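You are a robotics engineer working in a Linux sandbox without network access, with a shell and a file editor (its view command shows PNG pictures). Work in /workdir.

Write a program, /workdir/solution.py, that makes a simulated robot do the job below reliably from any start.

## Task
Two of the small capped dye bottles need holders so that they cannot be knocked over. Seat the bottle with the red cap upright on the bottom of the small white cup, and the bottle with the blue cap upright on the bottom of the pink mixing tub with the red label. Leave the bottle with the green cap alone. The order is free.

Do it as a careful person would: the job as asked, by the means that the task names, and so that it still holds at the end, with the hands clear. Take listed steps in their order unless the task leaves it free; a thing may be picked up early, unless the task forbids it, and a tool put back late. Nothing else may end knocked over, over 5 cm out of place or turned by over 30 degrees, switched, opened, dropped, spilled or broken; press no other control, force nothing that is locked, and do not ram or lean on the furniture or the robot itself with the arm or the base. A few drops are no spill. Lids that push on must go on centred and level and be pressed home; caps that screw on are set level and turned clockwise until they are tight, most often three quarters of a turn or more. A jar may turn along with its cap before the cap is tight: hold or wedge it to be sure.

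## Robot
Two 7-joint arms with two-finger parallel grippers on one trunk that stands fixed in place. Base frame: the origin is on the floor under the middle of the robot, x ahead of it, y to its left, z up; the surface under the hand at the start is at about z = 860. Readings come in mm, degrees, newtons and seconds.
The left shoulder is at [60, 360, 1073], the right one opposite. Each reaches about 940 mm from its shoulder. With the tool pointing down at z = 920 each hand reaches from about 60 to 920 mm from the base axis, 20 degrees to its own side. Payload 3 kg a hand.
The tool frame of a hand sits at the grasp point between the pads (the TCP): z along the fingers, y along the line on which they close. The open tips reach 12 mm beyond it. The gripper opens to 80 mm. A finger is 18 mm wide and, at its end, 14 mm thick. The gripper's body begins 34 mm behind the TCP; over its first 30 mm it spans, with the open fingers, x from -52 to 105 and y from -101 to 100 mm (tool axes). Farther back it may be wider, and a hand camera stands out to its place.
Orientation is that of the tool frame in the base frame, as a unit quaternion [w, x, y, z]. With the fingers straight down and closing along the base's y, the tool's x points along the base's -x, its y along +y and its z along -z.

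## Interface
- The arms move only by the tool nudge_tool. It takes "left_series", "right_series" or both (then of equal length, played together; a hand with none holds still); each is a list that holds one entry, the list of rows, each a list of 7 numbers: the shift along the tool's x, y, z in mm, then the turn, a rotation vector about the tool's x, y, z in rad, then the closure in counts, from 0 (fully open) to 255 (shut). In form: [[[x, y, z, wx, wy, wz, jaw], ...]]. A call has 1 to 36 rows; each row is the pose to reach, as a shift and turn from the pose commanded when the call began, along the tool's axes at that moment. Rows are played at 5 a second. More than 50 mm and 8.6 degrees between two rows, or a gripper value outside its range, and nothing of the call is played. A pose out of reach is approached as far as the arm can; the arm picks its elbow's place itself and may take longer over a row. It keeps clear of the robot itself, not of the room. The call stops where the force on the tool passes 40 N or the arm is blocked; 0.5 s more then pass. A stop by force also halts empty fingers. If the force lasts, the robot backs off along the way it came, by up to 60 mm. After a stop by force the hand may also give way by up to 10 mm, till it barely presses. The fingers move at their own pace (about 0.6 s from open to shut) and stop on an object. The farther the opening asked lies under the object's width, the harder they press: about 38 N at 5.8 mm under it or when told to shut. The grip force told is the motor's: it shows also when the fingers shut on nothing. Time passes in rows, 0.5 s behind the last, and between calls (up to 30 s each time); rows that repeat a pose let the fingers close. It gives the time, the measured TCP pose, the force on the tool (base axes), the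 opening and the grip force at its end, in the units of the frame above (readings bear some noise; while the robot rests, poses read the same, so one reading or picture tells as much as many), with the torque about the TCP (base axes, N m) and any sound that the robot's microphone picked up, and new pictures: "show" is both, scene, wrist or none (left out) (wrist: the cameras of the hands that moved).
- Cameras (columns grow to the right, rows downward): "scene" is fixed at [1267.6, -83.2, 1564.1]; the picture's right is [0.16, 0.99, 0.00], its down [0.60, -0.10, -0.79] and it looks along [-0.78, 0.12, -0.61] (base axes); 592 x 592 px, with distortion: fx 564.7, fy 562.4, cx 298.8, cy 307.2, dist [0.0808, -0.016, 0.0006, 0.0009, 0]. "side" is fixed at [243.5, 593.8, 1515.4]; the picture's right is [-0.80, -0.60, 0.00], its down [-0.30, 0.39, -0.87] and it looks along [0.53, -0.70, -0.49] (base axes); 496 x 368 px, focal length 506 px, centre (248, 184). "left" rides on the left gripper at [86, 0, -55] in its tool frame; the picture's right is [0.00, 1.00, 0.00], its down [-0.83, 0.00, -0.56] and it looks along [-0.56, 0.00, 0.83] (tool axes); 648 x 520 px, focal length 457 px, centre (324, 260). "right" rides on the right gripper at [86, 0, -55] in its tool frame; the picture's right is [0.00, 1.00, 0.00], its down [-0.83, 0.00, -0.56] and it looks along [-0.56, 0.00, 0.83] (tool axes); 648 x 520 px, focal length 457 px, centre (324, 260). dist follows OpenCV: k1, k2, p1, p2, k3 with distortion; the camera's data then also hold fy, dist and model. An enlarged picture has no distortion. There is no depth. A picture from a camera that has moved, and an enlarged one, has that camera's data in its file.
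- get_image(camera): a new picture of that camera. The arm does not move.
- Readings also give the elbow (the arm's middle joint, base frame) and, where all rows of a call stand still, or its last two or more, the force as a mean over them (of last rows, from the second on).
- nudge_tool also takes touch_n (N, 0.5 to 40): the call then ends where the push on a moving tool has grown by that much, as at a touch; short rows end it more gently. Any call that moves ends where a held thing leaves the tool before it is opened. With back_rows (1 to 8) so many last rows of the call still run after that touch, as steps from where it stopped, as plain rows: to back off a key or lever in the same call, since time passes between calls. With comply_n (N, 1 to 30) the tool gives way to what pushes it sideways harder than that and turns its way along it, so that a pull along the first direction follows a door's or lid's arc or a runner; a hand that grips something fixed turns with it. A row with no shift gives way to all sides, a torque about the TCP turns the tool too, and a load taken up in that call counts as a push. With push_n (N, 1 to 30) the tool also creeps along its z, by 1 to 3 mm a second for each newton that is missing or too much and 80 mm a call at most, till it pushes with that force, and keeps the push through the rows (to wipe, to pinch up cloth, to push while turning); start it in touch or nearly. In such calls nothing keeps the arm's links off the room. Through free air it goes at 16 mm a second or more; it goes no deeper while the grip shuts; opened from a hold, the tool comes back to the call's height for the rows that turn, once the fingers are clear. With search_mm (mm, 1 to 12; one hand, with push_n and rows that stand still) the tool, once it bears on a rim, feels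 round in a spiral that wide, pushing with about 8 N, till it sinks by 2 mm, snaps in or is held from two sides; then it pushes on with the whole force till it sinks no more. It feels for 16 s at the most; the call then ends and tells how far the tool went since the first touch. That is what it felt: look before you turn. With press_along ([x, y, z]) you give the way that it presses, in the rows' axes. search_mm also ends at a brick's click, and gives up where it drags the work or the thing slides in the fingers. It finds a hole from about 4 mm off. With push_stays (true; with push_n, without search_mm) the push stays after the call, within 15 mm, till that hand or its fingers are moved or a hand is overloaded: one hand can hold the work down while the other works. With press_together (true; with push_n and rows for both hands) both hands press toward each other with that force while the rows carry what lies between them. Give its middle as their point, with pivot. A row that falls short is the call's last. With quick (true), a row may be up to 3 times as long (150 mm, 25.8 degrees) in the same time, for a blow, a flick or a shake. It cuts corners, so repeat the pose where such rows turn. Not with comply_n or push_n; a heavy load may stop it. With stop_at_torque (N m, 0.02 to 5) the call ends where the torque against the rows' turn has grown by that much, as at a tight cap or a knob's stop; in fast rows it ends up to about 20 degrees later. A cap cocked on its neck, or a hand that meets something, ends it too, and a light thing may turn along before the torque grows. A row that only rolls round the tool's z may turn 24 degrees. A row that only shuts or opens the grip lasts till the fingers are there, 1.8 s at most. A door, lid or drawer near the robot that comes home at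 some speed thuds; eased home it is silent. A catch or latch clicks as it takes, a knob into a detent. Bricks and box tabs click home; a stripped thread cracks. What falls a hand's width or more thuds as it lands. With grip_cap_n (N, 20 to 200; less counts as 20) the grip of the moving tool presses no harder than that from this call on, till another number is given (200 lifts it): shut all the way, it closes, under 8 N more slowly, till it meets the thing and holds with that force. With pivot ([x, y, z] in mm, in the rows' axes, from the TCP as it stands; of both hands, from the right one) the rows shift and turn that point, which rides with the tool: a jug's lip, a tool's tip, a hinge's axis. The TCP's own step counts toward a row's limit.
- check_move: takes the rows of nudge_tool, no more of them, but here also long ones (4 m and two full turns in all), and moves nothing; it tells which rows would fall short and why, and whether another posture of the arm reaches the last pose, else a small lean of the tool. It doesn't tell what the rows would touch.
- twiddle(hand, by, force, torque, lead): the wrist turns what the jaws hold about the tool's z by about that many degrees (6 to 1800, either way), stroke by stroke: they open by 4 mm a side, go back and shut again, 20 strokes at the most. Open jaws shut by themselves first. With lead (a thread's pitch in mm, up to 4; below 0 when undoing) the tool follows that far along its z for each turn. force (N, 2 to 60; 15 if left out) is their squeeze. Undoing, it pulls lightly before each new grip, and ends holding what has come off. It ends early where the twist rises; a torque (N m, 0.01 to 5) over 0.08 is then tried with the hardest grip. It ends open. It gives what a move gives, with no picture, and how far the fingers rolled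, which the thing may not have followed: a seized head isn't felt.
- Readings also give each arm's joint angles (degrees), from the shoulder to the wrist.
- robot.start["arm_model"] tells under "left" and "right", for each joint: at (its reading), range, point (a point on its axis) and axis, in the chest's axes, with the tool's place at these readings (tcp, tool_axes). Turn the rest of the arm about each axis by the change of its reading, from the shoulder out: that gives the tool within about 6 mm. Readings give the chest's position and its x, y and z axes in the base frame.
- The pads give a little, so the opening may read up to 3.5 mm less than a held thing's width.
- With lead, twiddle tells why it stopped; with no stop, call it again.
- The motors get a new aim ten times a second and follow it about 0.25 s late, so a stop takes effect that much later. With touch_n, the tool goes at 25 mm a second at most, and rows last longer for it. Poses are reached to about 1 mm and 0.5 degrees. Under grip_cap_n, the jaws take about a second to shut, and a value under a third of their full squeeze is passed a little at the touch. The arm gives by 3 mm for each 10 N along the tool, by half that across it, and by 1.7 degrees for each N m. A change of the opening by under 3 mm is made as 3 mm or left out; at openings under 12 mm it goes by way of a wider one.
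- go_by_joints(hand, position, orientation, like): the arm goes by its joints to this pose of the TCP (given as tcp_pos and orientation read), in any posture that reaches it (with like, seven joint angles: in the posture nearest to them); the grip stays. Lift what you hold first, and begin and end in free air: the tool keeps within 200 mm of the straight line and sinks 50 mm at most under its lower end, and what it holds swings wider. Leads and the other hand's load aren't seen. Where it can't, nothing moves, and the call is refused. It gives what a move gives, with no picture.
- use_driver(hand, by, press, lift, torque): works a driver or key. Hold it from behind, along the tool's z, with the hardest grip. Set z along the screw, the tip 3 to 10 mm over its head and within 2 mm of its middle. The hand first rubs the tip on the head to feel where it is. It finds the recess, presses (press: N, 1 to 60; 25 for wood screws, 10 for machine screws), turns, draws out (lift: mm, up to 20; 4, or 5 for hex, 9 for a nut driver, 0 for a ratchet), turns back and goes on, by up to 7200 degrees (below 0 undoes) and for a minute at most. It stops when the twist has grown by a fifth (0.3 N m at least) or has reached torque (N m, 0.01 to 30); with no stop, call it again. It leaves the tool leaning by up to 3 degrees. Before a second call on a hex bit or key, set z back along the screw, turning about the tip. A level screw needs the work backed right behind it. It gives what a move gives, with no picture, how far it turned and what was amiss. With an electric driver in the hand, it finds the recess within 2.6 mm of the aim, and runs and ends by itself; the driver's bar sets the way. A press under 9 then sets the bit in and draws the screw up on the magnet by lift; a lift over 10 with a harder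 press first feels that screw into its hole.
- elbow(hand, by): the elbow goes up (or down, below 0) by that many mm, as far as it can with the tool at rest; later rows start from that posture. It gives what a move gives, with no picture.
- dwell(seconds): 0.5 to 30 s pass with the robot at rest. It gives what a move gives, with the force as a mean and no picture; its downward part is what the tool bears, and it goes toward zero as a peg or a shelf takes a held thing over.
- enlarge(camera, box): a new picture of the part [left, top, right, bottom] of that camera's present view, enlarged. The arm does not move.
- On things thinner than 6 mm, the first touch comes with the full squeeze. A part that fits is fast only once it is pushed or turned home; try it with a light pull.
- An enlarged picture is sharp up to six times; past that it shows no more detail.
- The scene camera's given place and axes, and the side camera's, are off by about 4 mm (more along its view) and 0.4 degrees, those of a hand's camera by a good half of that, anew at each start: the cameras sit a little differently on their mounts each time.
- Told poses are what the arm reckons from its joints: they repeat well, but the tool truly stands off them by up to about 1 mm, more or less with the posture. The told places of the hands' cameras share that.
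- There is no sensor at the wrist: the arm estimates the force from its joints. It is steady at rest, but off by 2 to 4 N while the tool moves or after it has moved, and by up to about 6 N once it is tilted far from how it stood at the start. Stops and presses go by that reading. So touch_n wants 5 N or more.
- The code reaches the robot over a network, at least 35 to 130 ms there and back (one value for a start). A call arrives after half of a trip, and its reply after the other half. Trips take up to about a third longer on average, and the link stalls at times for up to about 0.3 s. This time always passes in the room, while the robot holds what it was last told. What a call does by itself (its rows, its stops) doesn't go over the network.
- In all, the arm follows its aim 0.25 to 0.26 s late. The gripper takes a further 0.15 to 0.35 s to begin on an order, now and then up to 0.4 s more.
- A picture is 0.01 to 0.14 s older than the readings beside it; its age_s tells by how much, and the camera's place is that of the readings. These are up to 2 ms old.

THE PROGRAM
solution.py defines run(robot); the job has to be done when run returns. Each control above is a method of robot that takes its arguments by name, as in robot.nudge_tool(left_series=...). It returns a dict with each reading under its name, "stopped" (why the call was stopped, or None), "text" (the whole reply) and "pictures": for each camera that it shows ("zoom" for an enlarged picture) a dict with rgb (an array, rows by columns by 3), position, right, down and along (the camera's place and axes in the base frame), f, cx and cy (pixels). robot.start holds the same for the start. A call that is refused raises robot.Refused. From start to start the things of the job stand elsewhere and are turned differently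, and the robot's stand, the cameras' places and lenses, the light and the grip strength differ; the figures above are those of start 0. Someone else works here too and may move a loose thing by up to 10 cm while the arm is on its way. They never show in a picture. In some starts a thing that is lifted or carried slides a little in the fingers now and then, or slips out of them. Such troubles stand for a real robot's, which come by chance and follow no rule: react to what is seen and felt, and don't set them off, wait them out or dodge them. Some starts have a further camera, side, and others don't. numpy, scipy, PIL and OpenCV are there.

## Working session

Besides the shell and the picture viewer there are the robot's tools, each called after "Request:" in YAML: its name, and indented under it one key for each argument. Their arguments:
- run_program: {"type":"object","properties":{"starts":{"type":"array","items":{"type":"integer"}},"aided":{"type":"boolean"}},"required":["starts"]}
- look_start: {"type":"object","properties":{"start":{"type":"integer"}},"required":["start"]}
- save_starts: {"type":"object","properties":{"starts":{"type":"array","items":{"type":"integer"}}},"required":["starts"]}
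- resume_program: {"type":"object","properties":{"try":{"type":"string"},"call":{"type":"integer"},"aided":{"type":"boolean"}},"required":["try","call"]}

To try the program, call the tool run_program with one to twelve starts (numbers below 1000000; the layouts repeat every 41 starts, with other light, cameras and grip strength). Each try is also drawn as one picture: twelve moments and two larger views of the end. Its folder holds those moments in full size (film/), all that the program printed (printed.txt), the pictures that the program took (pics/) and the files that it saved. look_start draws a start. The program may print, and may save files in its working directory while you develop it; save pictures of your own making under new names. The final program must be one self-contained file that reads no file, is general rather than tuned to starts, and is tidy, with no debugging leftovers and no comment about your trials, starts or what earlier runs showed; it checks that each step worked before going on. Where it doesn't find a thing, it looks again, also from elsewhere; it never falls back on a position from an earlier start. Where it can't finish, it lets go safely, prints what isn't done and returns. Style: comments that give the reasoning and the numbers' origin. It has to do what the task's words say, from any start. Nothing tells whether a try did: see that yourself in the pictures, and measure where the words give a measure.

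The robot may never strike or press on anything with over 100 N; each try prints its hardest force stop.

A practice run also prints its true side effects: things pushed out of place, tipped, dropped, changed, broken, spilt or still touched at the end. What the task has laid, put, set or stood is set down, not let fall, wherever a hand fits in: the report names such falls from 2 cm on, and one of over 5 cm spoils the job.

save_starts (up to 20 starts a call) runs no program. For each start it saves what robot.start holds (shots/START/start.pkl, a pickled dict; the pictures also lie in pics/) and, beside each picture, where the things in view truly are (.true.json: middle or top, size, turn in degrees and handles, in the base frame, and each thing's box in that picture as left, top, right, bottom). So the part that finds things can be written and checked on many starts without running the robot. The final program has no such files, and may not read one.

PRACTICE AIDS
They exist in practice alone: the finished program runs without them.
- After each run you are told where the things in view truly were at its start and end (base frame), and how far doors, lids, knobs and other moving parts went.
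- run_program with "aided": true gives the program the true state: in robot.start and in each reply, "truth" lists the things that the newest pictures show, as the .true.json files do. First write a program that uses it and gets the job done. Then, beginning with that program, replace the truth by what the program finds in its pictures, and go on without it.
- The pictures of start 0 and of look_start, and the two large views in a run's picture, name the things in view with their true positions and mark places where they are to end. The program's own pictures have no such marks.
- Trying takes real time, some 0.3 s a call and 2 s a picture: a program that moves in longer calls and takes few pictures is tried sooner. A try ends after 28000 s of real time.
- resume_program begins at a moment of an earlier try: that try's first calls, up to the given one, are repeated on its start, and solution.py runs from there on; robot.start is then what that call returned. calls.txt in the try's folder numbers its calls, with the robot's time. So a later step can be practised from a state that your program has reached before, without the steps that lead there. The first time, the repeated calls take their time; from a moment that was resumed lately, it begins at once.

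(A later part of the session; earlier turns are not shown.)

View /workdir/view/t.png

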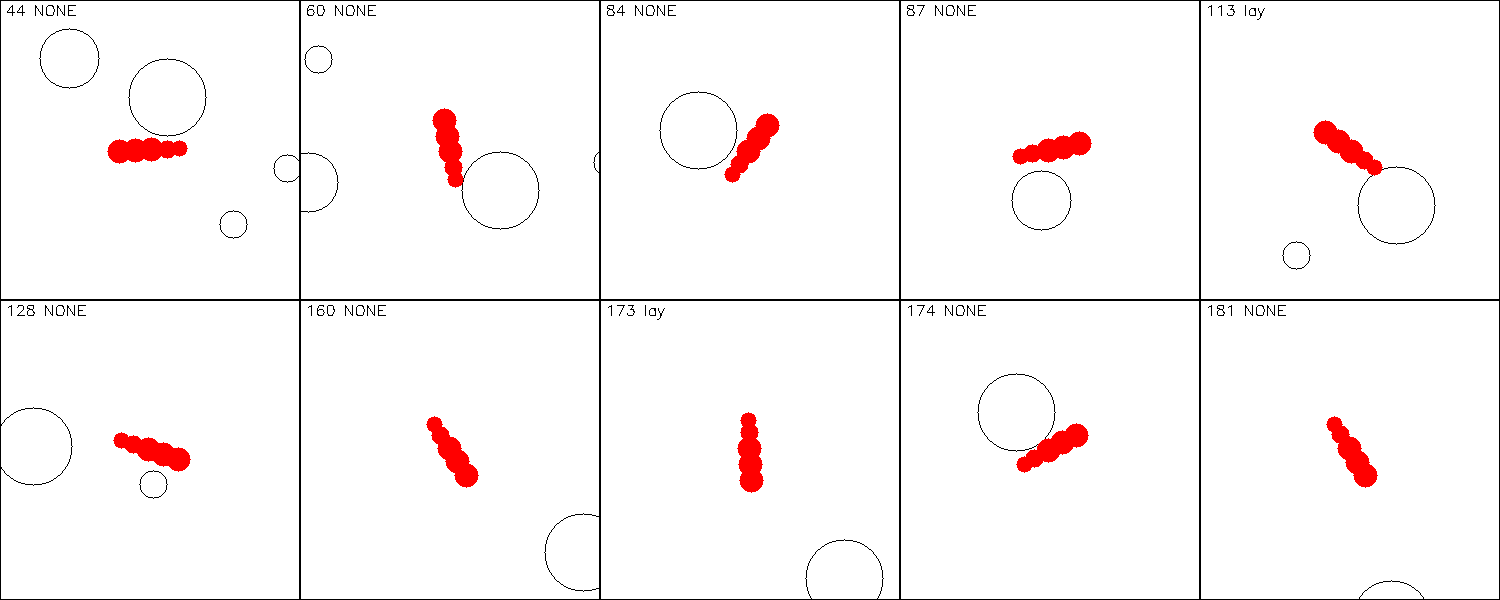

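```bash
cd /workdir && ls && cat build.sh && wc -l src/*.py && cat src/a_head.py
```

```text
aided1.py
bias.py
build.sh
calib.py
colstat.py
common.py
dbg.py
dev_tail.py
evalh.py
evall.py
evalo.py
evalp.py
evalv.pkl
evalv.py
exp1.py
explore_lib.py
fing.py
geo.py
grid.py
lg.sh
mont.py
mont2.py
mosaic.py
over.py
pics
prof.py
report.py
runs
shots
showh.py
showv.py
slips.py
sol.py
solution.py
src
src_old
start0
summ.py
tune.py
view
zview.py
#!/bin/bash
# build.sh [dev] [extra file]
cd /workdir; cat src/a_head.py src/b_vision.py src/c_plan.py src/d_main.py > solution.py; cp solution.py sol.py
if [ "$1" = dev ]; then cat dev_tail.py $2 >> solution.py; fi
   79 src/a_head.py
  263 src/b_vision.py
  284 src/c_plan.py
  337 src/d_main.py
  963 total
"""Seat the red-capped dye bottle in the white cup and the blue-capped one in the pink tub.

The program looks, plans one move of a bottle, makes it and looks again, until each bottle is
seen upright in its holder. Usually one move does it. A bottle that no single grip can take to
its holder is first put on a free spot of the bench, and one that has fallen is stood up there.

Lengths are in mm and angles in degrees, in the base frame unless the tool frame is named.
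"""
from collections import namedtuple
from itertools import product

import cv2
import numpy as np
from scipy.spatial.transform import Rotation

BENCH = 860.0                   # height of the bench top, from the robot's description
UP = np.array([0.0, 0.0, 1.0])
JOBS = {"red": "cup", "blue": "tub"}
BOTTLES = ("red", "blue", "green")

# Sizes of the things, measured in close pictures of the hand cameras.
BOTTLE_HEIGHT, BODY_RADIUS, CAP_RADIUS = 83.5, 16.5, 10.8
CAP_MIDDLE = 76.0               # height of the cap's middle over the bottle's foot
Holder = namedtuple("Holder", "height foot_radius rim_radius")
HOLDERS = {"cup": Holder(80.0, 30.5, 38.0), "tub": Holder(115.0, 39.5, 49.5)}
HOLDER_FLOOR = 4.0              # a holder's inner floor lies this far over the bench
LYING = 94.0                    # tilt of a fallen bottle: its thinner cap end dips a little

# All things are round, so a place is the middle of the foot and the axis. A place that a
# bottle is to go to may lie in a holder.
Place = namedtuple("Place", "foot axis holder", defaults=(UP, None))


def ramp(value, low, high):
    """A soft threshold: 0 below low, 1 above high."""
    return np.clip((value - low) / (high - low), 0.0, 1.0)


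def length(vectors):
    return np.linalg.norm(vectors, axis=-1)


def unit(vectors):
    return vectors / np.maximum(length(vectors), 1e-9)[..., None]


def direction(heading, tilt):
    """The unit vector that is tilted from the vertical toward a heading."""
    heading, tilt = np.broadcast_arrays(np.radians(heading), np.radians(tilt))
    return np.stack([np.cos(heading) * np.sin(tilt), np.sin(heading) * np.sin(tilt),
                     np.cos(tilt)], axis=-1)


def heading_of(vector):
    return np.degrees(np.arctan2(vector[1], vector[0]))


def grid(*axes):
    """All combinations of the given values, one in each row."""
    mesh = np.meshgrid(*axes, indexing="ij")
    return np.stack(mesh, axis=-1).reshape(-1, len(axes)).astype(float)


def stands(place):
    return place.axis[2] > 0.99


def middle(place):
    return place.foot + BOTTLE_HEIGHT / 2 * place.axis


def resting(rows):
    """Feet and axes of things on the bench, for rows of (x, y, heading, tilt). (x, y) is under
    the cap, which is what a search finds first."""
    axes = direction(rows[:, 2], rows[:, 3])
    return np.column_stack([rows[:, :2] - CAP_MIDDLE * axes[:, :2],
                            BENCH + BODY_RADIUS * length(axes[:, :2])]), axes
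```

```bash
cd /workdir && cat src/b_vision.py
```

```text
# ---------------------------------------------------------------------------------------------
# Seeing. A place is scored by projecting the thing's outline and coloured parts into a
# picture. The bench's height is known, so one picture is enough to place a thing on it.
# ---------------------------------------------------------------------------------------------

def marks(heights, radii, spreads, slope=0.0, upright=False, whole=False):
    """Sample points on a round thing, as rows of (height, radius, spread, slope, upright, whole).

    spread is the way round from the side that faces the camera: at 1 or -1 a point is on the
    silhouette of a wall with that slope, or, on a whole ring, straight behind. An edge through
    the points runs round the thing, or up its wall if they are upright.
    """
    return np.array([(height, radius, spread, slope, upright, whole)
                     for height, radius in zip(*np.broadcast_arrays(heights, radii))
                     for spread in spreads], dtype=float)


FRONT, SIDES = np.linspace(-0.7, 0.7, 5), (-1, 1)
AROUND = np.linspace(-1, 1, 32, endpoint=False)


def bottle_model(colour):
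    """Cues as (weight, kind, points). From the foot up: brown glass, a cream label from 12.5 mm,
    a band in the cap's colour from 41 to 47.5 mm, the glass shoulder, the cap."""
    return [
        (1.0, "edge", marks([BOTTLE_HEIGHT], CAP_RADIUS, AROUND[::2], whole=True)),
        (1.0, "edge", marks([70, 75, 80], CAP_RADIUS, SIDES, upright=True)),
        (1.0, "edge", marks([10, 20, 30, 40, 48], BODY_RADIUS, SIDES, upright=True)),
        (2.0, "edge", marks([0, 12.5, 41, 47.5], BODY_RADIUS, FRONT)),
        (2.0, colour, np.vstack([marks([71, 79], CAP_RADIUS, FRONT[1:4]),
                                 marks([BOTTLE_HEIGHT], 5, AROUND[::8], whole=True)])),
        (0.5, colour, marks([44], BODY_RADIUS, FRONT)),
        (1.0, "glass", marks([7, 52], BODY_RADIUS, FRONT[1:4])),
        (1.0, "pale", marks([19, 33], BODY_RADIUS, FRONT)),
        (-1.0, colour, np.vstack([marks([72, 82], CAP_RADIUS + 5, SIDES),
                                  marks([19, 33], BODY_RADIUS, FRONT[1:4])])),
    ]


def cap_model(colour):
    """Cues for the cap's top alone: the rest of a bottle in a holder is hidden or in the dark."""
    top = [BOTTLE_HEIGHT]
    return [
        (1.0, "edge", marks(top, CAP_RADIUS, AROUND, whole=True)),
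        (1.0, colour, marks(top, [3, 7], AROUND[::4], whole=True)),
        (-1.0, colour, marks(top, CAP_RADIUS + 5, (-1, -0.8, -0.6, 0.6, 0.8), whole=True)),
    ]


def holder_model(holder, colour):
    """Cues for the rim, the outline of the wall and the colour of the inside."""
    slope = (holder.rim_radius - holder.foot_radius) / holder.height

    def wall(shares, spreads, **more):
        heights = holder.height * np.array(shares)
        return marks(heights, holder.foot_radius + slope * heights, spreads, slope, **more)

    return [
        (4.0, "edge", wall([1.0], AROUND, whole=True)),
        (1.0, "edge", wall([0.2, 0.4, 0.6, 0.8], SIDES, upright=True)),
        (1.0, "edge", wall([0.0], np.linspace(-0.9, 0.9, 9))),
        (2.0, colour, marks(holder.height, holder.rim_radius * np.array([0.4, 0.8]),
                            AROUND[::4], whole=True)),
    ]


MODELS = {name: bottle_model(name) for name in BOTTLES}
MODELS["cup"] = holder_model(HOLDERS["cup"], "white")
MODELS["tub"] = holder_model(HOLDERS["tub"], "pink")


class View:
    """One picture with its camera. blind holds the corners of near things that block the view."""

    def __init__(self, picture, offset=0.0, blind=()):
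        self.camera = picture
        self.eye = np.asarray(picture["position"], dtype=float) + offset
        self.axes = np.column_stack([picture["right"], picture["down"], picture["along"]])
        self.clear = np.ones(picture["rgb"].shape[:2], np.uint8)
        for points in blind:
            outline = np.round(np.column_stack(self.project(points))).astype(np.int32)
            cv2.fillConvexPoly(self.clear, cv2.convexHull(outline), 0)
        self.levels = {}

    def project(self, points):
        local = (points - self.eye) @ self.axes
        depth = np.maximum(local[..., 2], 1.0)
        x, y = local[..., 0] / depth, local[..., 1] / depth
        if "dist" in self.camera:
            k1, k2, p1, p2, k3 = self.camera["dist"]
            r2 = np.minimum(x * x + y * y, 2.0)     # the lens formula fails far off the picture
            gain = 1 + r2 * (k1 + r2 * (k2 + r2 * k3))
            x, y = (x * gain + 2 * p1 * x * y + p2 * (r2 + 2 * x * x),
                    y * gain + p1 * (r2 + 2 * y * y) + 2 * p2 * x * y)
        return (self.camera["cx"] + self.camera["f"] * x,
                self.camera["cy"] + self.camera.get("fy", self.camera["f"]) * y)

    def maps(self, shrink):
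        """How much each pixel looks like each kind of cue, in the picture shrunk that often."""
        if shrink not in self.levels:
            rgb = cv2.resize(self.camera["rgb"].astype(np.float32), None, fx=1 / shrink,
                             fy=1 / shrink, interpolation=cv2.INTER_AREA)
            # In logarithms shade is an offset that drops out; the 8 calms the grain in the dark.
            log = np.log(cv2.GaussianBlur(rgb, (0, 0), 0.7) + 8)
            warm = log[..., 0] - log[..., 2]
            magenta = log[..., 0] + log[..., 2] - 2 * log[..., 1]
            # The limits lie between the (warm, magenta) values of the materials:
            # red (1.1, 1.0), blue (-0.7, -0.3), green (0.5, -0.8), pink (0.3, 0.4),
            # brown glass (0.9, 0.1), bare bench (0.4, 0), label (0.2, 0), white cup (0.05, 0).
            plain = 1 - ramp(np.abs(magenta), 0.25, 0.5)
            maps = {"red": ramp(magenta, 0.3, 0.6) * ramp(warm, 0.4, 0.7),
                    "blue": ramp(-warm, 0.05, 0.25),
                    "green": ramp(-magenta, 0.3, 0.55) * ramp(warm, 0.1, 0.3),
                    "pink": ramp(magenta, 0.05, 0.2) * (1 - ramp(warm, 0.7, 1.0)),
                    "glass": plain * ramp(warm, 0.45, 0.75),
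                    "pale": plain * (1 - ramp(np.abs(warm), 0.45, 0.75)),
                    "white": (1 - ramp(np.abs(magenta), 0.12, 0.25))
                    * (1 - ramp(np.abs(warm), 0.2, 0.6))}
            # An edge is kept as its doubled angle, so its sign doesn't matter and texture sums
            # to nothing. Steps well over 3 % a pixel count fully, grain hardly at all.
            smooth = cv2.GaussianBlur(log, (0, 0), 0.8)
            gx, gy = cv2.Sobel(smooth, -1, 1, 0) / 8, cv2.Sobel(smooth, -1, 0, 1) / 8
            xx, yy, xy = (gx * gx).mean(2), (gy * gy).mean(2), (gx * gy).mean(2)
            total = xx + yy + 0.03 ** 2
            maps["cos"], maps["sin"] = (yy - xx) / total, -2 * xy / total
            self.levels[shrink] = maps
        return self.levels[shrink]

    def shrink_for(self, point, grain):
        """How often to shrink the picture so that a pixel spans about grain mm at the point."""
        pixel = max((point - self.eye) @ self.axes[:, 2], 50.0) / self.camera["f"]
        return float(2 ** (np.round(2 * np.log2(max(grain / pixel, 1.0))) / 2))

    def sample(self, kind, shrink, u, v):
        u, v = ((np.clip(a, -99, 9999) / shrink - 0.5).astype(np.float32) for a in (u, v))
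        return cv2.remap(self.maps(shrink)[kind], u, v, cv2.INTER_LINEAR)

    def shows(self, u, v):
        u, v = (np.clip(a, -99, 9999).astype(np.float32) for a in (u, v))
        return cv2.remap(self.clear, u, v, cv2.INTER_NEAREST) > 0

    def edge_fit(self, points, along, shrink):
        """Near 1 where the picture has an edge through these points in these directions."""
        (u, v), (u2, v2) = self.project(points), self.project(points + along)
        doubled = 2 * np.arctan2(v2 - v, u2 - u)
        return (self.sample("cos", shrink, u, v) * np.cos(doubled)
                + self.sample("sin", shrink, u, v) * np.sin(doubled))

    def score(self, model, feet, axes, grain):
        """From 0 to 1, how well the model fits the picture at each of these places."""
        if len(feet) > 4000:        # in parts, to bound the memory
            return np.concatenate([self.score(model, feet[k:k + 4000], axes[k:k + 4000], grain)
                                   for k in range(0, len(feet), 4000)])
        shrink = self.shrink_for(feet.mean(0), grain)
        feet, axes = feet[:, None], axes[:, None]
        eye_height = ((self.eye - feet) * axes).sum(-1)
        toward = self.eye - feet - eye_height[..., None] * axes
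        eye_reach, toward = np.maximum(length(toward), 1e-3), unit(toward)
        across = np.cross(axes, toward)
        earned = seen = possible = 0.0
        for weight, kind, points in model:
            height, radius, spread, slope, upright, whole = points.T
            radius_at_eye = radius + slope * (eye_height - height)
            silhouette = np.arccos(np.clip(radius_at_eye / eye_reach, -1, 1))
            angle = (spread * np.where(whole, np.pi, silhouette))[..., None]
            outward = np.cos(angle) * toward + np.sin(angle) * across
            at = feet + height[:, None] * axes + radius[:, None] * outward
            u, v = self.project(at)
            visible = self.shows(u, v) & ((whole > 0) | (silhouette > 0.3))
            if kind == "edge":
                along = np.where(upright[:, None], axes + slope[:, None] * outward,
                                 np.cross(axes, outward))
                fit = self.edge_fit(at, along, shrink)
            else:
                fit = self.sample(kind, shrink, u, v)
            earned = earned + weight * (fit * visible).mean(1)
            if weight > 0:
                seen, possible = seen + weight * visible.mean(1), possible + weight
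        # Hidden parts don't count against a place, as long as a good half of the thing shows.
        return earned / np.maximum(seen, 0.6 * possible)


def climb(score, start, steps):
    """Improve a row of parameters by trying its neighbours, with ever shorter steps in ever
    finer pictures. Gives the score and the row."""
    moves = grid(*[(0, -step, step) if step else (0,) for step in steps])
    best, value = np.array(start, dtype=float), -1.0
    for size, grain in ((1.0, 2.0), (0.5, 1.2), (0.25, 0.8), (0.125, 0.8)):
        for _ in range(4):
            scores = score(best + size * moves, grain)
            best, value = best + size * moves[scores.argmax()], scores.max()
            if scores.argmax() == 0:
                break
    return value, best


def search(view, name, low, high):
    """The score and the best place for a thing between two corners of the bench."""
    def score(rows, grain):
        return view.score(MODELS[name], *resting(rows), grain)

    spots = np.stack(np.meshgrid(*map(np.arange, low, high, (4.0, 4.0))), axis=-1)
    best = (0.0, None)
    for tilt in (0,) if name in HOLDERS else (0, LYING):
        # Only spots whose rim is in the picture, or whose cap has the colour, are worth scoring.
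        height = HOLDERS[name].height if name in HOLDERS else CAP_RADIUS if tilt else CAP_MIDDLE
        u, v = view.project(np.insert(spots, 2, BENCH + height, axis=-1))
        if name in HOLDERS:
            worth = (0 < u) & (u < view.clear.shape[1]) & (0 < v) & (v < view.clear.shape[0])
        else:
            worth = view.sample(name, 1.0, u, v) > 0.4
        if not worth.any():
            continue
        headings = range(0, 360, 12) if tilt else [0]
        rows = np.array([(*spot, heading, tilt) for spot in spots[worth] for heading in headings])
        scores = score(rows, 2.5)
        for _ in range(3):          # the coarse winner isn't always the fine one
            first = rows[scores.argmax()]
            value, row = climb(score, first, (3, 3, 6 if tilt else 0, 0))
            if value > best[0]:
                best = (value, Place(*(part[0] for part in resting(row[None]))))
            scores[length(rows[:, :2] - first[:2]) < 12] = -1
    return best


def cap_in(view, bottle, holder_place):
    """The score of the bottle's cap at its seated height, and how far off the holder's axis."""
    model = cap_model(bottle)

    def score(shifts, grain):
        feet = holder_place.foot + np.insert(shifts, 2, HOLDER_FLOOR, axis=1)
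        return view.score(model, feet, np.tile(UP, (len(feet), 1)), grain)

    shifts = grid(*2 * [np.arange(-44, 45, 2)])
    value, shift = climb(score, shifts[score(shifts, 1.5).argmax()], (1.5, 1.5))
    return value, length(shift)


def mount_offset(picture, tcp, axes, opening):
    """How far a hand's camera truly sits from its told place, in the tool frame.

    The fingers are always in its picture, at a known place. The seams between their black pads
    and their white backs stand out in any light, so the offset is the one that lines them up.
    """
    points, along = [], []
    for side, share in product(SIDES, np.linspace(0.1, 0.9, 6)):
        # The seam along the finger, the one across it and the tip's edge, from the pad's face.
        for x, out, z in ((9, 9.9, 13 * share - 4.5), (9 - 17 * share, 9, -4.5),
                          (8.4, 2 + 10 * share, 11)):
            points.append((x, side * (opening / 2 + out), z))
        along += [(0, 0, 1), (1, 0, 0), (0, 1, 0)]
    points, along = tcp + np.array(points) @ axes.T, np.array(along) @ axes.T
    view = View(picture)

    def score(offsets, grain):
        return view.edge_fit(points - (offsets @ axes.T)[:, None], along,
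                             view.shrink_for(tcp, grain / 3)).mean(1)

    offsets = grid(*3 * [np.arange(-10, 11)])
    value, offset = climb(score, offsets[score(offsets, 2.0).argmax()], (1, 1, 1))
    return offset if value > 0.6 else np.zeros(3)
```

```bash
cd /workdir && cat src/c_plan.py
```

```text
# ---------------------------------------------------------------------------------------------
# Planning. A hand's pose is a row (x, y, z, yaw, lean): the TCP, the heading that the hand
# faces with its camera behind it, and how far the fingers swing from straight down toward that
# heading. So the jaws always close along a level line. Leaning outward adds reach.
# ---------------------------------------------------------------------------------------------

SHOULDERS = {"left": np.array([60.0, 360.0, 1073.0]), "right": np.array([60.0, -360.0, 1073.0])}
REACH = 715.0                   # shoulder to wrist: 719 mm in the arm model, less a margin
YAW_RANGE = {"left": (-200, 105), "right": (-105, 200)}     # of the last joint, about the bearing
TRAVEL = BENCH + 215            # from this TCP height on, a held bottle passes over the tub
PADS = np.array([0.0, 0.0, 4.0])    # the middle of the pads, in the tool frame
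SPARE = 4.0                     # the error of a place seen from afar
OPEN_IN_HOLDER = 31.0           # frees the cap, and leaves the fingers 4 mm to the cup's wall

# How a bottle sits in a hand: its foot in the tool frame, and the lean that has it upright.
Hold = namedtuple("Hold", "foot angle")
Move = namedtuple("Move", "cost hand hold skew pick goals put")

# Points on the gripper, in the tool frame: the palm, then the box on one side of it and the
# camera on the other. From the robot's description and the scene camera's pictures.
GRIPPER = np.array(
    [(side * x, y, z) for x, z in ((16, -34), (20, -42), (25, -75)) for side in SIDES
     for y in np.linspace(-101, 101, 15)]
    + [(x, y, z) for x, z in ((-52, -42), (-31, -42), (-52, -82), (50, -72), (74, -58), (93, -46),
                              (107, -67)) for y in (-21, 0, 21)], dtype=float)


def finger(side, opening):
    """The corners of a finger in the tool frame: 14 mm thick at its end, 26 mm near the palm."""
    return np.array([(x, side * (opening / 2 + out), z) for x in (-9, 9)
                     for out, z in ((0, 12), (14, 12), (14, -4), (26, -24), (26, -34), (0, -34))])


def held_axis(angle):
    return direction(180, 180 - angle)


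def grip_at(station, angle):
    """The hold with the middle of the pads that far from the bottle's foot."""
    return Hold(PADS - station * held_axis(angle), angle)


def station_of(hold):
    return (PADS - hold.foot) @ held_axis(hold.angle)


def by_body(hold):
    return station_of(hold) < 55


def opening_for(hold, skew=0):
    """7 mm on each side of the body or the neck; more where 18 mm wide fingers stand askew."""
    across = 48 if by_body(hold) else 40
    return min(across / np.cos(np.radians(skew)) + 18 * np.tan(np.radians(abs(skew))), 80.0)


def held_outline(hold):
    """Points on a held bottle, in the tool frame."""
    turn = np.pi * AROUND[::4, None]
    ring = np.cos(turn) * held_axis(hold.angle + 90) + np.sin(turn) * np.array([0, 1, 0])
    return np.vstack([hold.foot + height * held_axis(hold.angle) + radius * ring for height, radius
                      in ((0, BODY_RADIUS), (26, BODY_RADIUS), (52, BODY_RADIUS),
                          (BOTTLE_HEIGHT, CAP_RADIUS))])


def fit_hold(view, bottle, hold, tcp, axes):
    """The hold as the hand's picture shows it, or the old one if it shows no clear change."""
    def in_tool(rows):
        """Feet and axes for rows of (slide out of the pads, sideways shift, swing about the pads)."""
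        along = held_axis(hold.angle + rows[:, 2])
        swings = Rotation.from_euler("y", rows[:, 2:], degrees=True)
        return PADS + swings.apply(hold.foot - PADS) - rows[:, :1] * along + rows[:, 1:2] * (0, 1, 0), along

    def score(rows, grain):
        feet, along = in_tool(rows)
        # Tipped as far the other side of the line of sight, a bottle looks much the same, so
        # the smaller change is favoured.
        return (view.score(MODELS[bottle], tcp + feet @ axes.T, along @ axes.T, grain)
                - 0.003 * np.abs(rows[:, 2]) - 0.005 * np.abs(rows[:, 0]))

    rows = grid(np.arange(-10, 21, 2), (-1.5, 0, 1.5), np.arange(-90, 91, 3))
    value, row = climb(score, rows[score(rows, 1.5).argmax()], (1.5, 1, 2))
    if value < 0.45 or (abs(row[0]) < 2.5 and abs(row[2]) < 6):     # that is within the fit's error
        return hold
    return Hold(in_tool(row[None])[0][0] * (1, 0, 1), hold.angle + row[2])


def tool_axes(poses):
    yaw, lean = poses[..., 3], poses[..., 4]
    return np.stack([direction(yaw, -90 - lean), direction(yaw + 90, 90),
                     direction(yaw, 180 - lean)], axis=-1)


def placed(points, poses):
    """Points of the tool frame in the base frame, for each of the poses."""
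    return poses[..., None, :3] + points @ np.swapaxes(tool_axes(poses), -1, -2)


def wrist(hand, poses):
    """The wrist's middle: by the arm model 207 mm behind the TCP and 88 mm off the tool's axis."""
    along = tool_axes(poses)[..., 2]
    behind = poses[..., :3] - 207 * along
    inward = SHOULDERS[hand] - behind
    return behind + 88 * unit(inward - (inward * along).sum(-1, keepdims=True) * along)


def within_reach(hand, poses):
    """The poses, drawn level toward the shoulder as far as the arm needs."""
    poses = np.array(poses, dtype=float)
    inward = unit(SHOULDERS[hand][:2] - poses[..., :2])
    for _ in range(5):
        excess = np.maximum(length(wrist(hand, poses) - SHOULDERS[hand]) - REACH, 0)
        poses[..., :2] += excess[..., None] * inward
    return poses


def at_height(poses, z):
    poses = np.array(poses, dtype=float)
    poses[..., 2] = z
    return poses


def lowest(lean, holder):
    """The lowest TCP height: the fingertips stay over the bench, the palm over a holder's rim."""
    cos, sin = np.cos(np.radians(lean)), np.abs(np.sin(np.radians(lean)))
    if holder is None:
        return BENCH + 2 + 12 * cos + 9 * sin
    return BENCH + HOLDERS[holder].height + 2 - (34 * cos - 16 * sin)


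def clearance(points, things):
    """The least distance from each set of points to the things, taken as solid cylinders."""
    least = np.full(points.shape[:-2], 999.0)
    for name, place in things.items():
        height, radius = BOTTLE_HEIGHT + 1.5, BODY_RADIUS + 1
        if name in HOLDERS:         # a seated bottle may stand out of it
            height = max(HOLDERS[name].height, height + HOLDER_FLOOR)
            radius = HOLDERS[name].rim_radius
        along = (points - place.foot) @ place.axis
        aside = length(points - place.foot - along[..., None] * place.axis)
        beyond = np.maximum(np.abs(along - height / 2) - height / 2, 0)
        least = np.minimum(least, np.hypot(np.maximum(aside - radius, 0), beyond).min(-1))
    return least


def best_pose(hand, place, hold, things, spare=0.0, near=None, skew=0):
    """The cheapest (cost, pose) in which a hand with this hold has a bottle at the place and can
    come and go from above, or None.

    A plan keeps spare mm to every limit, so that it survives a closer look. With near, only
    poses that are turned about like that one count. The hand may be askew to a lying bottle.
    """
    bearing = heading_of(place.foot - SHOULDERS[hand])
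    low, high = YAW_RANGE[hand]
    if stands(place):
        turns = np.arange(low, high + 1, 5.0)
    else:
        turns = (heading_of(place.axis) + skew - bearing) % 180 + np.arange(-360, 360, 180)
    yaws = bearing + turns[(low + spare <= turns) & (turns <= high - spare)]
    if near is not None:
        yaws = yaws[np.abs(yaws - near[3]) < 25]
    tilts = np.degrees(np.arctan2(direction(yaws - skew, 90) @ place.axis, place.axis[2]))
    poses = np.column_stack([np.zeros((len(yaws), 3)), yaws - skew, hold.angle - tilts])
    poses[:, :3] = place.foot - tool_axes(poses) @ hold.foot
    short = np.maximum(lowest(poses[:, 4], place.holder) - poses[:, 2], 0)
    poses[:, 2] += short
    poses[:, 3] += skew
    stretch = length(wrist(hand, poses) - SHOULDERS[hand])
    usable = (stretch < REACH - spare) & (short < 15 - spare) & (np.abs(poses[:, 4]) < 72 - spare)
    if not usable.any():
        return None
    poses, short = poses[usable], short[usable]

    # At full stretch the way up bends toward the shoulder; a holder leaves little room for that.
    ways = within_reach(hand, np.linspace(poses, at_height(poses, TRAVEL), 5))
    bend = length(ways[-1, :, :2] - poses[:, :2])
    others = {name: other for name, other in things.items() if name != place.holder}
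    parts = np.vstack([GRIPPER, held_outline(hold), *(finger(side, opening_for(hold, skew)) for side in SIDES)])
    wrists = wrist(hand, ways)      # the wrist is taken as a ball of 65 mm radius
    gaps = np.min([clearance(placed(parts, ways), others).min(0),
                   clearance(wrists[..., None, :], things).min(0) - 65,
                   placed(GRIPPER, poses)[..., 2].min(-1) - BENCH,
                   wrists[0, :, 2] - BENCH - 65], axis=0)
    # A point of cost is worth a mm of room; more than 25 mm of room is worth nothing more.
    turns = np.abs(poses[:, 3] - (bearing if near is None else near[3]))
    costs = (25 - np.minimum(gaps, 25) + (0.05 if near is None else 1) * turns
             + 0.15 * np.abs(poses[:, 4]) + 0.1 * bend + short + 0.3 * abs(skew))
    costs[(gaps < 1 + spare) | (bend > (20 if place.holder else 90) - spare)] = np.inf
    return (costs.min(), poses[costs.argmin()]) if np.isfinite(costs.min()) else None


def best_put(hand, goals, hold, things, spare=0.0, near=None):
    """The cheapest (cost, pose, place) for goals given as (cost, place), or None."""
    best = None
    for extra, place in sorted(goals, key=lambda goal: goal[0]):
        if best and extra > best[0]:
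            break
        found = best_pose(hand, place, hold, things, spare, near)
        if found and (best is None or extra + found[0] < best[0]):
            best = (extra + found[0], found[1], place)
    return best


def moves(source, holds, goals, things):
    """All ways to take a bottle from its place to one of the goals, the cheapest first."""
    found = []
    for hand, hold in product(SHOULDERS, holds):
        # Closing jaws swing a lying bottle into line by its body, but not by its cap.
        picks = {skew: best_pose(hand, source, hold, things, SPARE, skew=skew)
                 for skew in (range(-54, 55, 18) if by_body(hold) else [0])}
        put = any(picks.values()) and best_put(hand, goals, hold, things, SPARE)
        found += [Move(pick[0] + put[0], hand, hold, skew, pick[1], goals, put[1])
                  for skew, pick in picks.items() if pick and put]
    return sorted(found, key=lambda move: move.cost)


def seat_in(holder, things):
    return Place(things[holder].foot + HOLDER_FLOOR * UP, UP, holder)


def free_spots(area, source, holder, things):
    """(cost, foot) of spots in the area that have room round them and are handy for the holder."""
    (near, right), (far, left) = area
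    feet = grid(np.linspace(near, far, 3), np.arange(right, left, 50), [BENCH])
    room = clearance(feet[:, None], things)
    shoulder = min(SHOULDERS.values(), key=lambda point: length(point - things[holder].foot))
    # Within 740 mm of the shoulder a hand takes a bottle without leaning.
    costs = (0.3 * np.maximum(130 - room, 0) + 0.02 * length(feet - source.foot)
             + 0.2 * np.maximum(length((feet - shoulder)[:, :2]) - 740, 0))
    return [(costs[k], feet[k]) for k in np.argsort(costs) if room[k] > 45]


def plan_upright(source, holder, things, spots):
    """Moves of a standing bottle: to its holder, or else to a spot that is handier for that."""
    def by_cap(angle):
        """As deep on the cap as lets the foot reach the floor before the palm meets the rim.
        At least 15 mm of the cap stay between the pads; the last few mm it then sinks itself."""
        over_floor = lowest(angle, holder) + 2 - BENCH - HOLDER_FLOOR
        return grip_at(np.clip(over_floor - PADS[2] * np.cos(np.radians(angle)), 72, 78), angle)

    seat = seat_in(holder, things)
    holds = [by_cap(angle) for angle in range(-30, 37, 3)]
    leans = [abs(hold.angle) for hand, hold in product(SHOULDERS, holds)
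             if best_pose(hand, seat, hold, things, SPARE)]
    if leans:
        # Leaning costs depth in the tub, so for that a far bottle is first brought nearer.
        limit = max(min(leans) + 3, 18) if holder == "tub" else max(leans)
        yield from moves(source, [hold for hold in holds if abs(hold.angle) <= limit],
                         [(0, seat)], things)
        yield from moves(source, [grip_at(72, angle) for angle in range(-40, 46, 5)],
                         [(cost, Place(foot)) for cost, foot in spots], things)


def plan_fallen(source, things, spots):
    """Moves of a lying bottle: to stand it up, or else to lay it where that can be done."""
    def holds(*ranges):
        """The limits of the angles keep the bottle's ends 5 mm from the palm."""
        return [grip_at(station, side * angle) for station, angles in ranges
                for angle, side in product(angles, SIDES)]

    # The quarter turn that stands a bottle up is shared between the leans at the two ends.
    righting = holds((44, range(45, 66, 5)), (72, range(45, 66, 5)))
    yield from moves(source, righting, [(cost, Place(foot)) for cost, foot in spots], things)

    # That takes a hand from the cap's side, so the cap had best point toward the robot.
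    # A place from where it can't be stood up either is the last resort: it is at least roomy.
    goals = []
    for (cost, foot), heading in product(spots[:20], range(0, 360, 30)):
        axis = direction(heading, LYING)
        place = Place(foot + BODY_RADIUS * UP - BOTTLE_HEIGHT / 2 * axis * (1, 1, 0), axis)
        hand = min(SHOULDERS, key=lambda hand: length(SHOULDERS[hand] - foot))
        then = [best_pose(hand, place, hold, things, 3 * SPARE) for hold in holds((72, (50, 60)))]
        goals.append((cost + min((found[0] for found in then if found), default=100), place))
    turning = holds((25, range(64, 135, 10)), (44, range(44, 125, 10)), (72, range(44, 105, 10)))
    yield from moves(source, turning, goals, things)


def plan(source, holder, things, area):
    spots = free_spots(area, source, holder, things)
    if stands(source):
        return plan_upright(source, holder, things, spots)
    return plan_fallen(source, things, spots)
```

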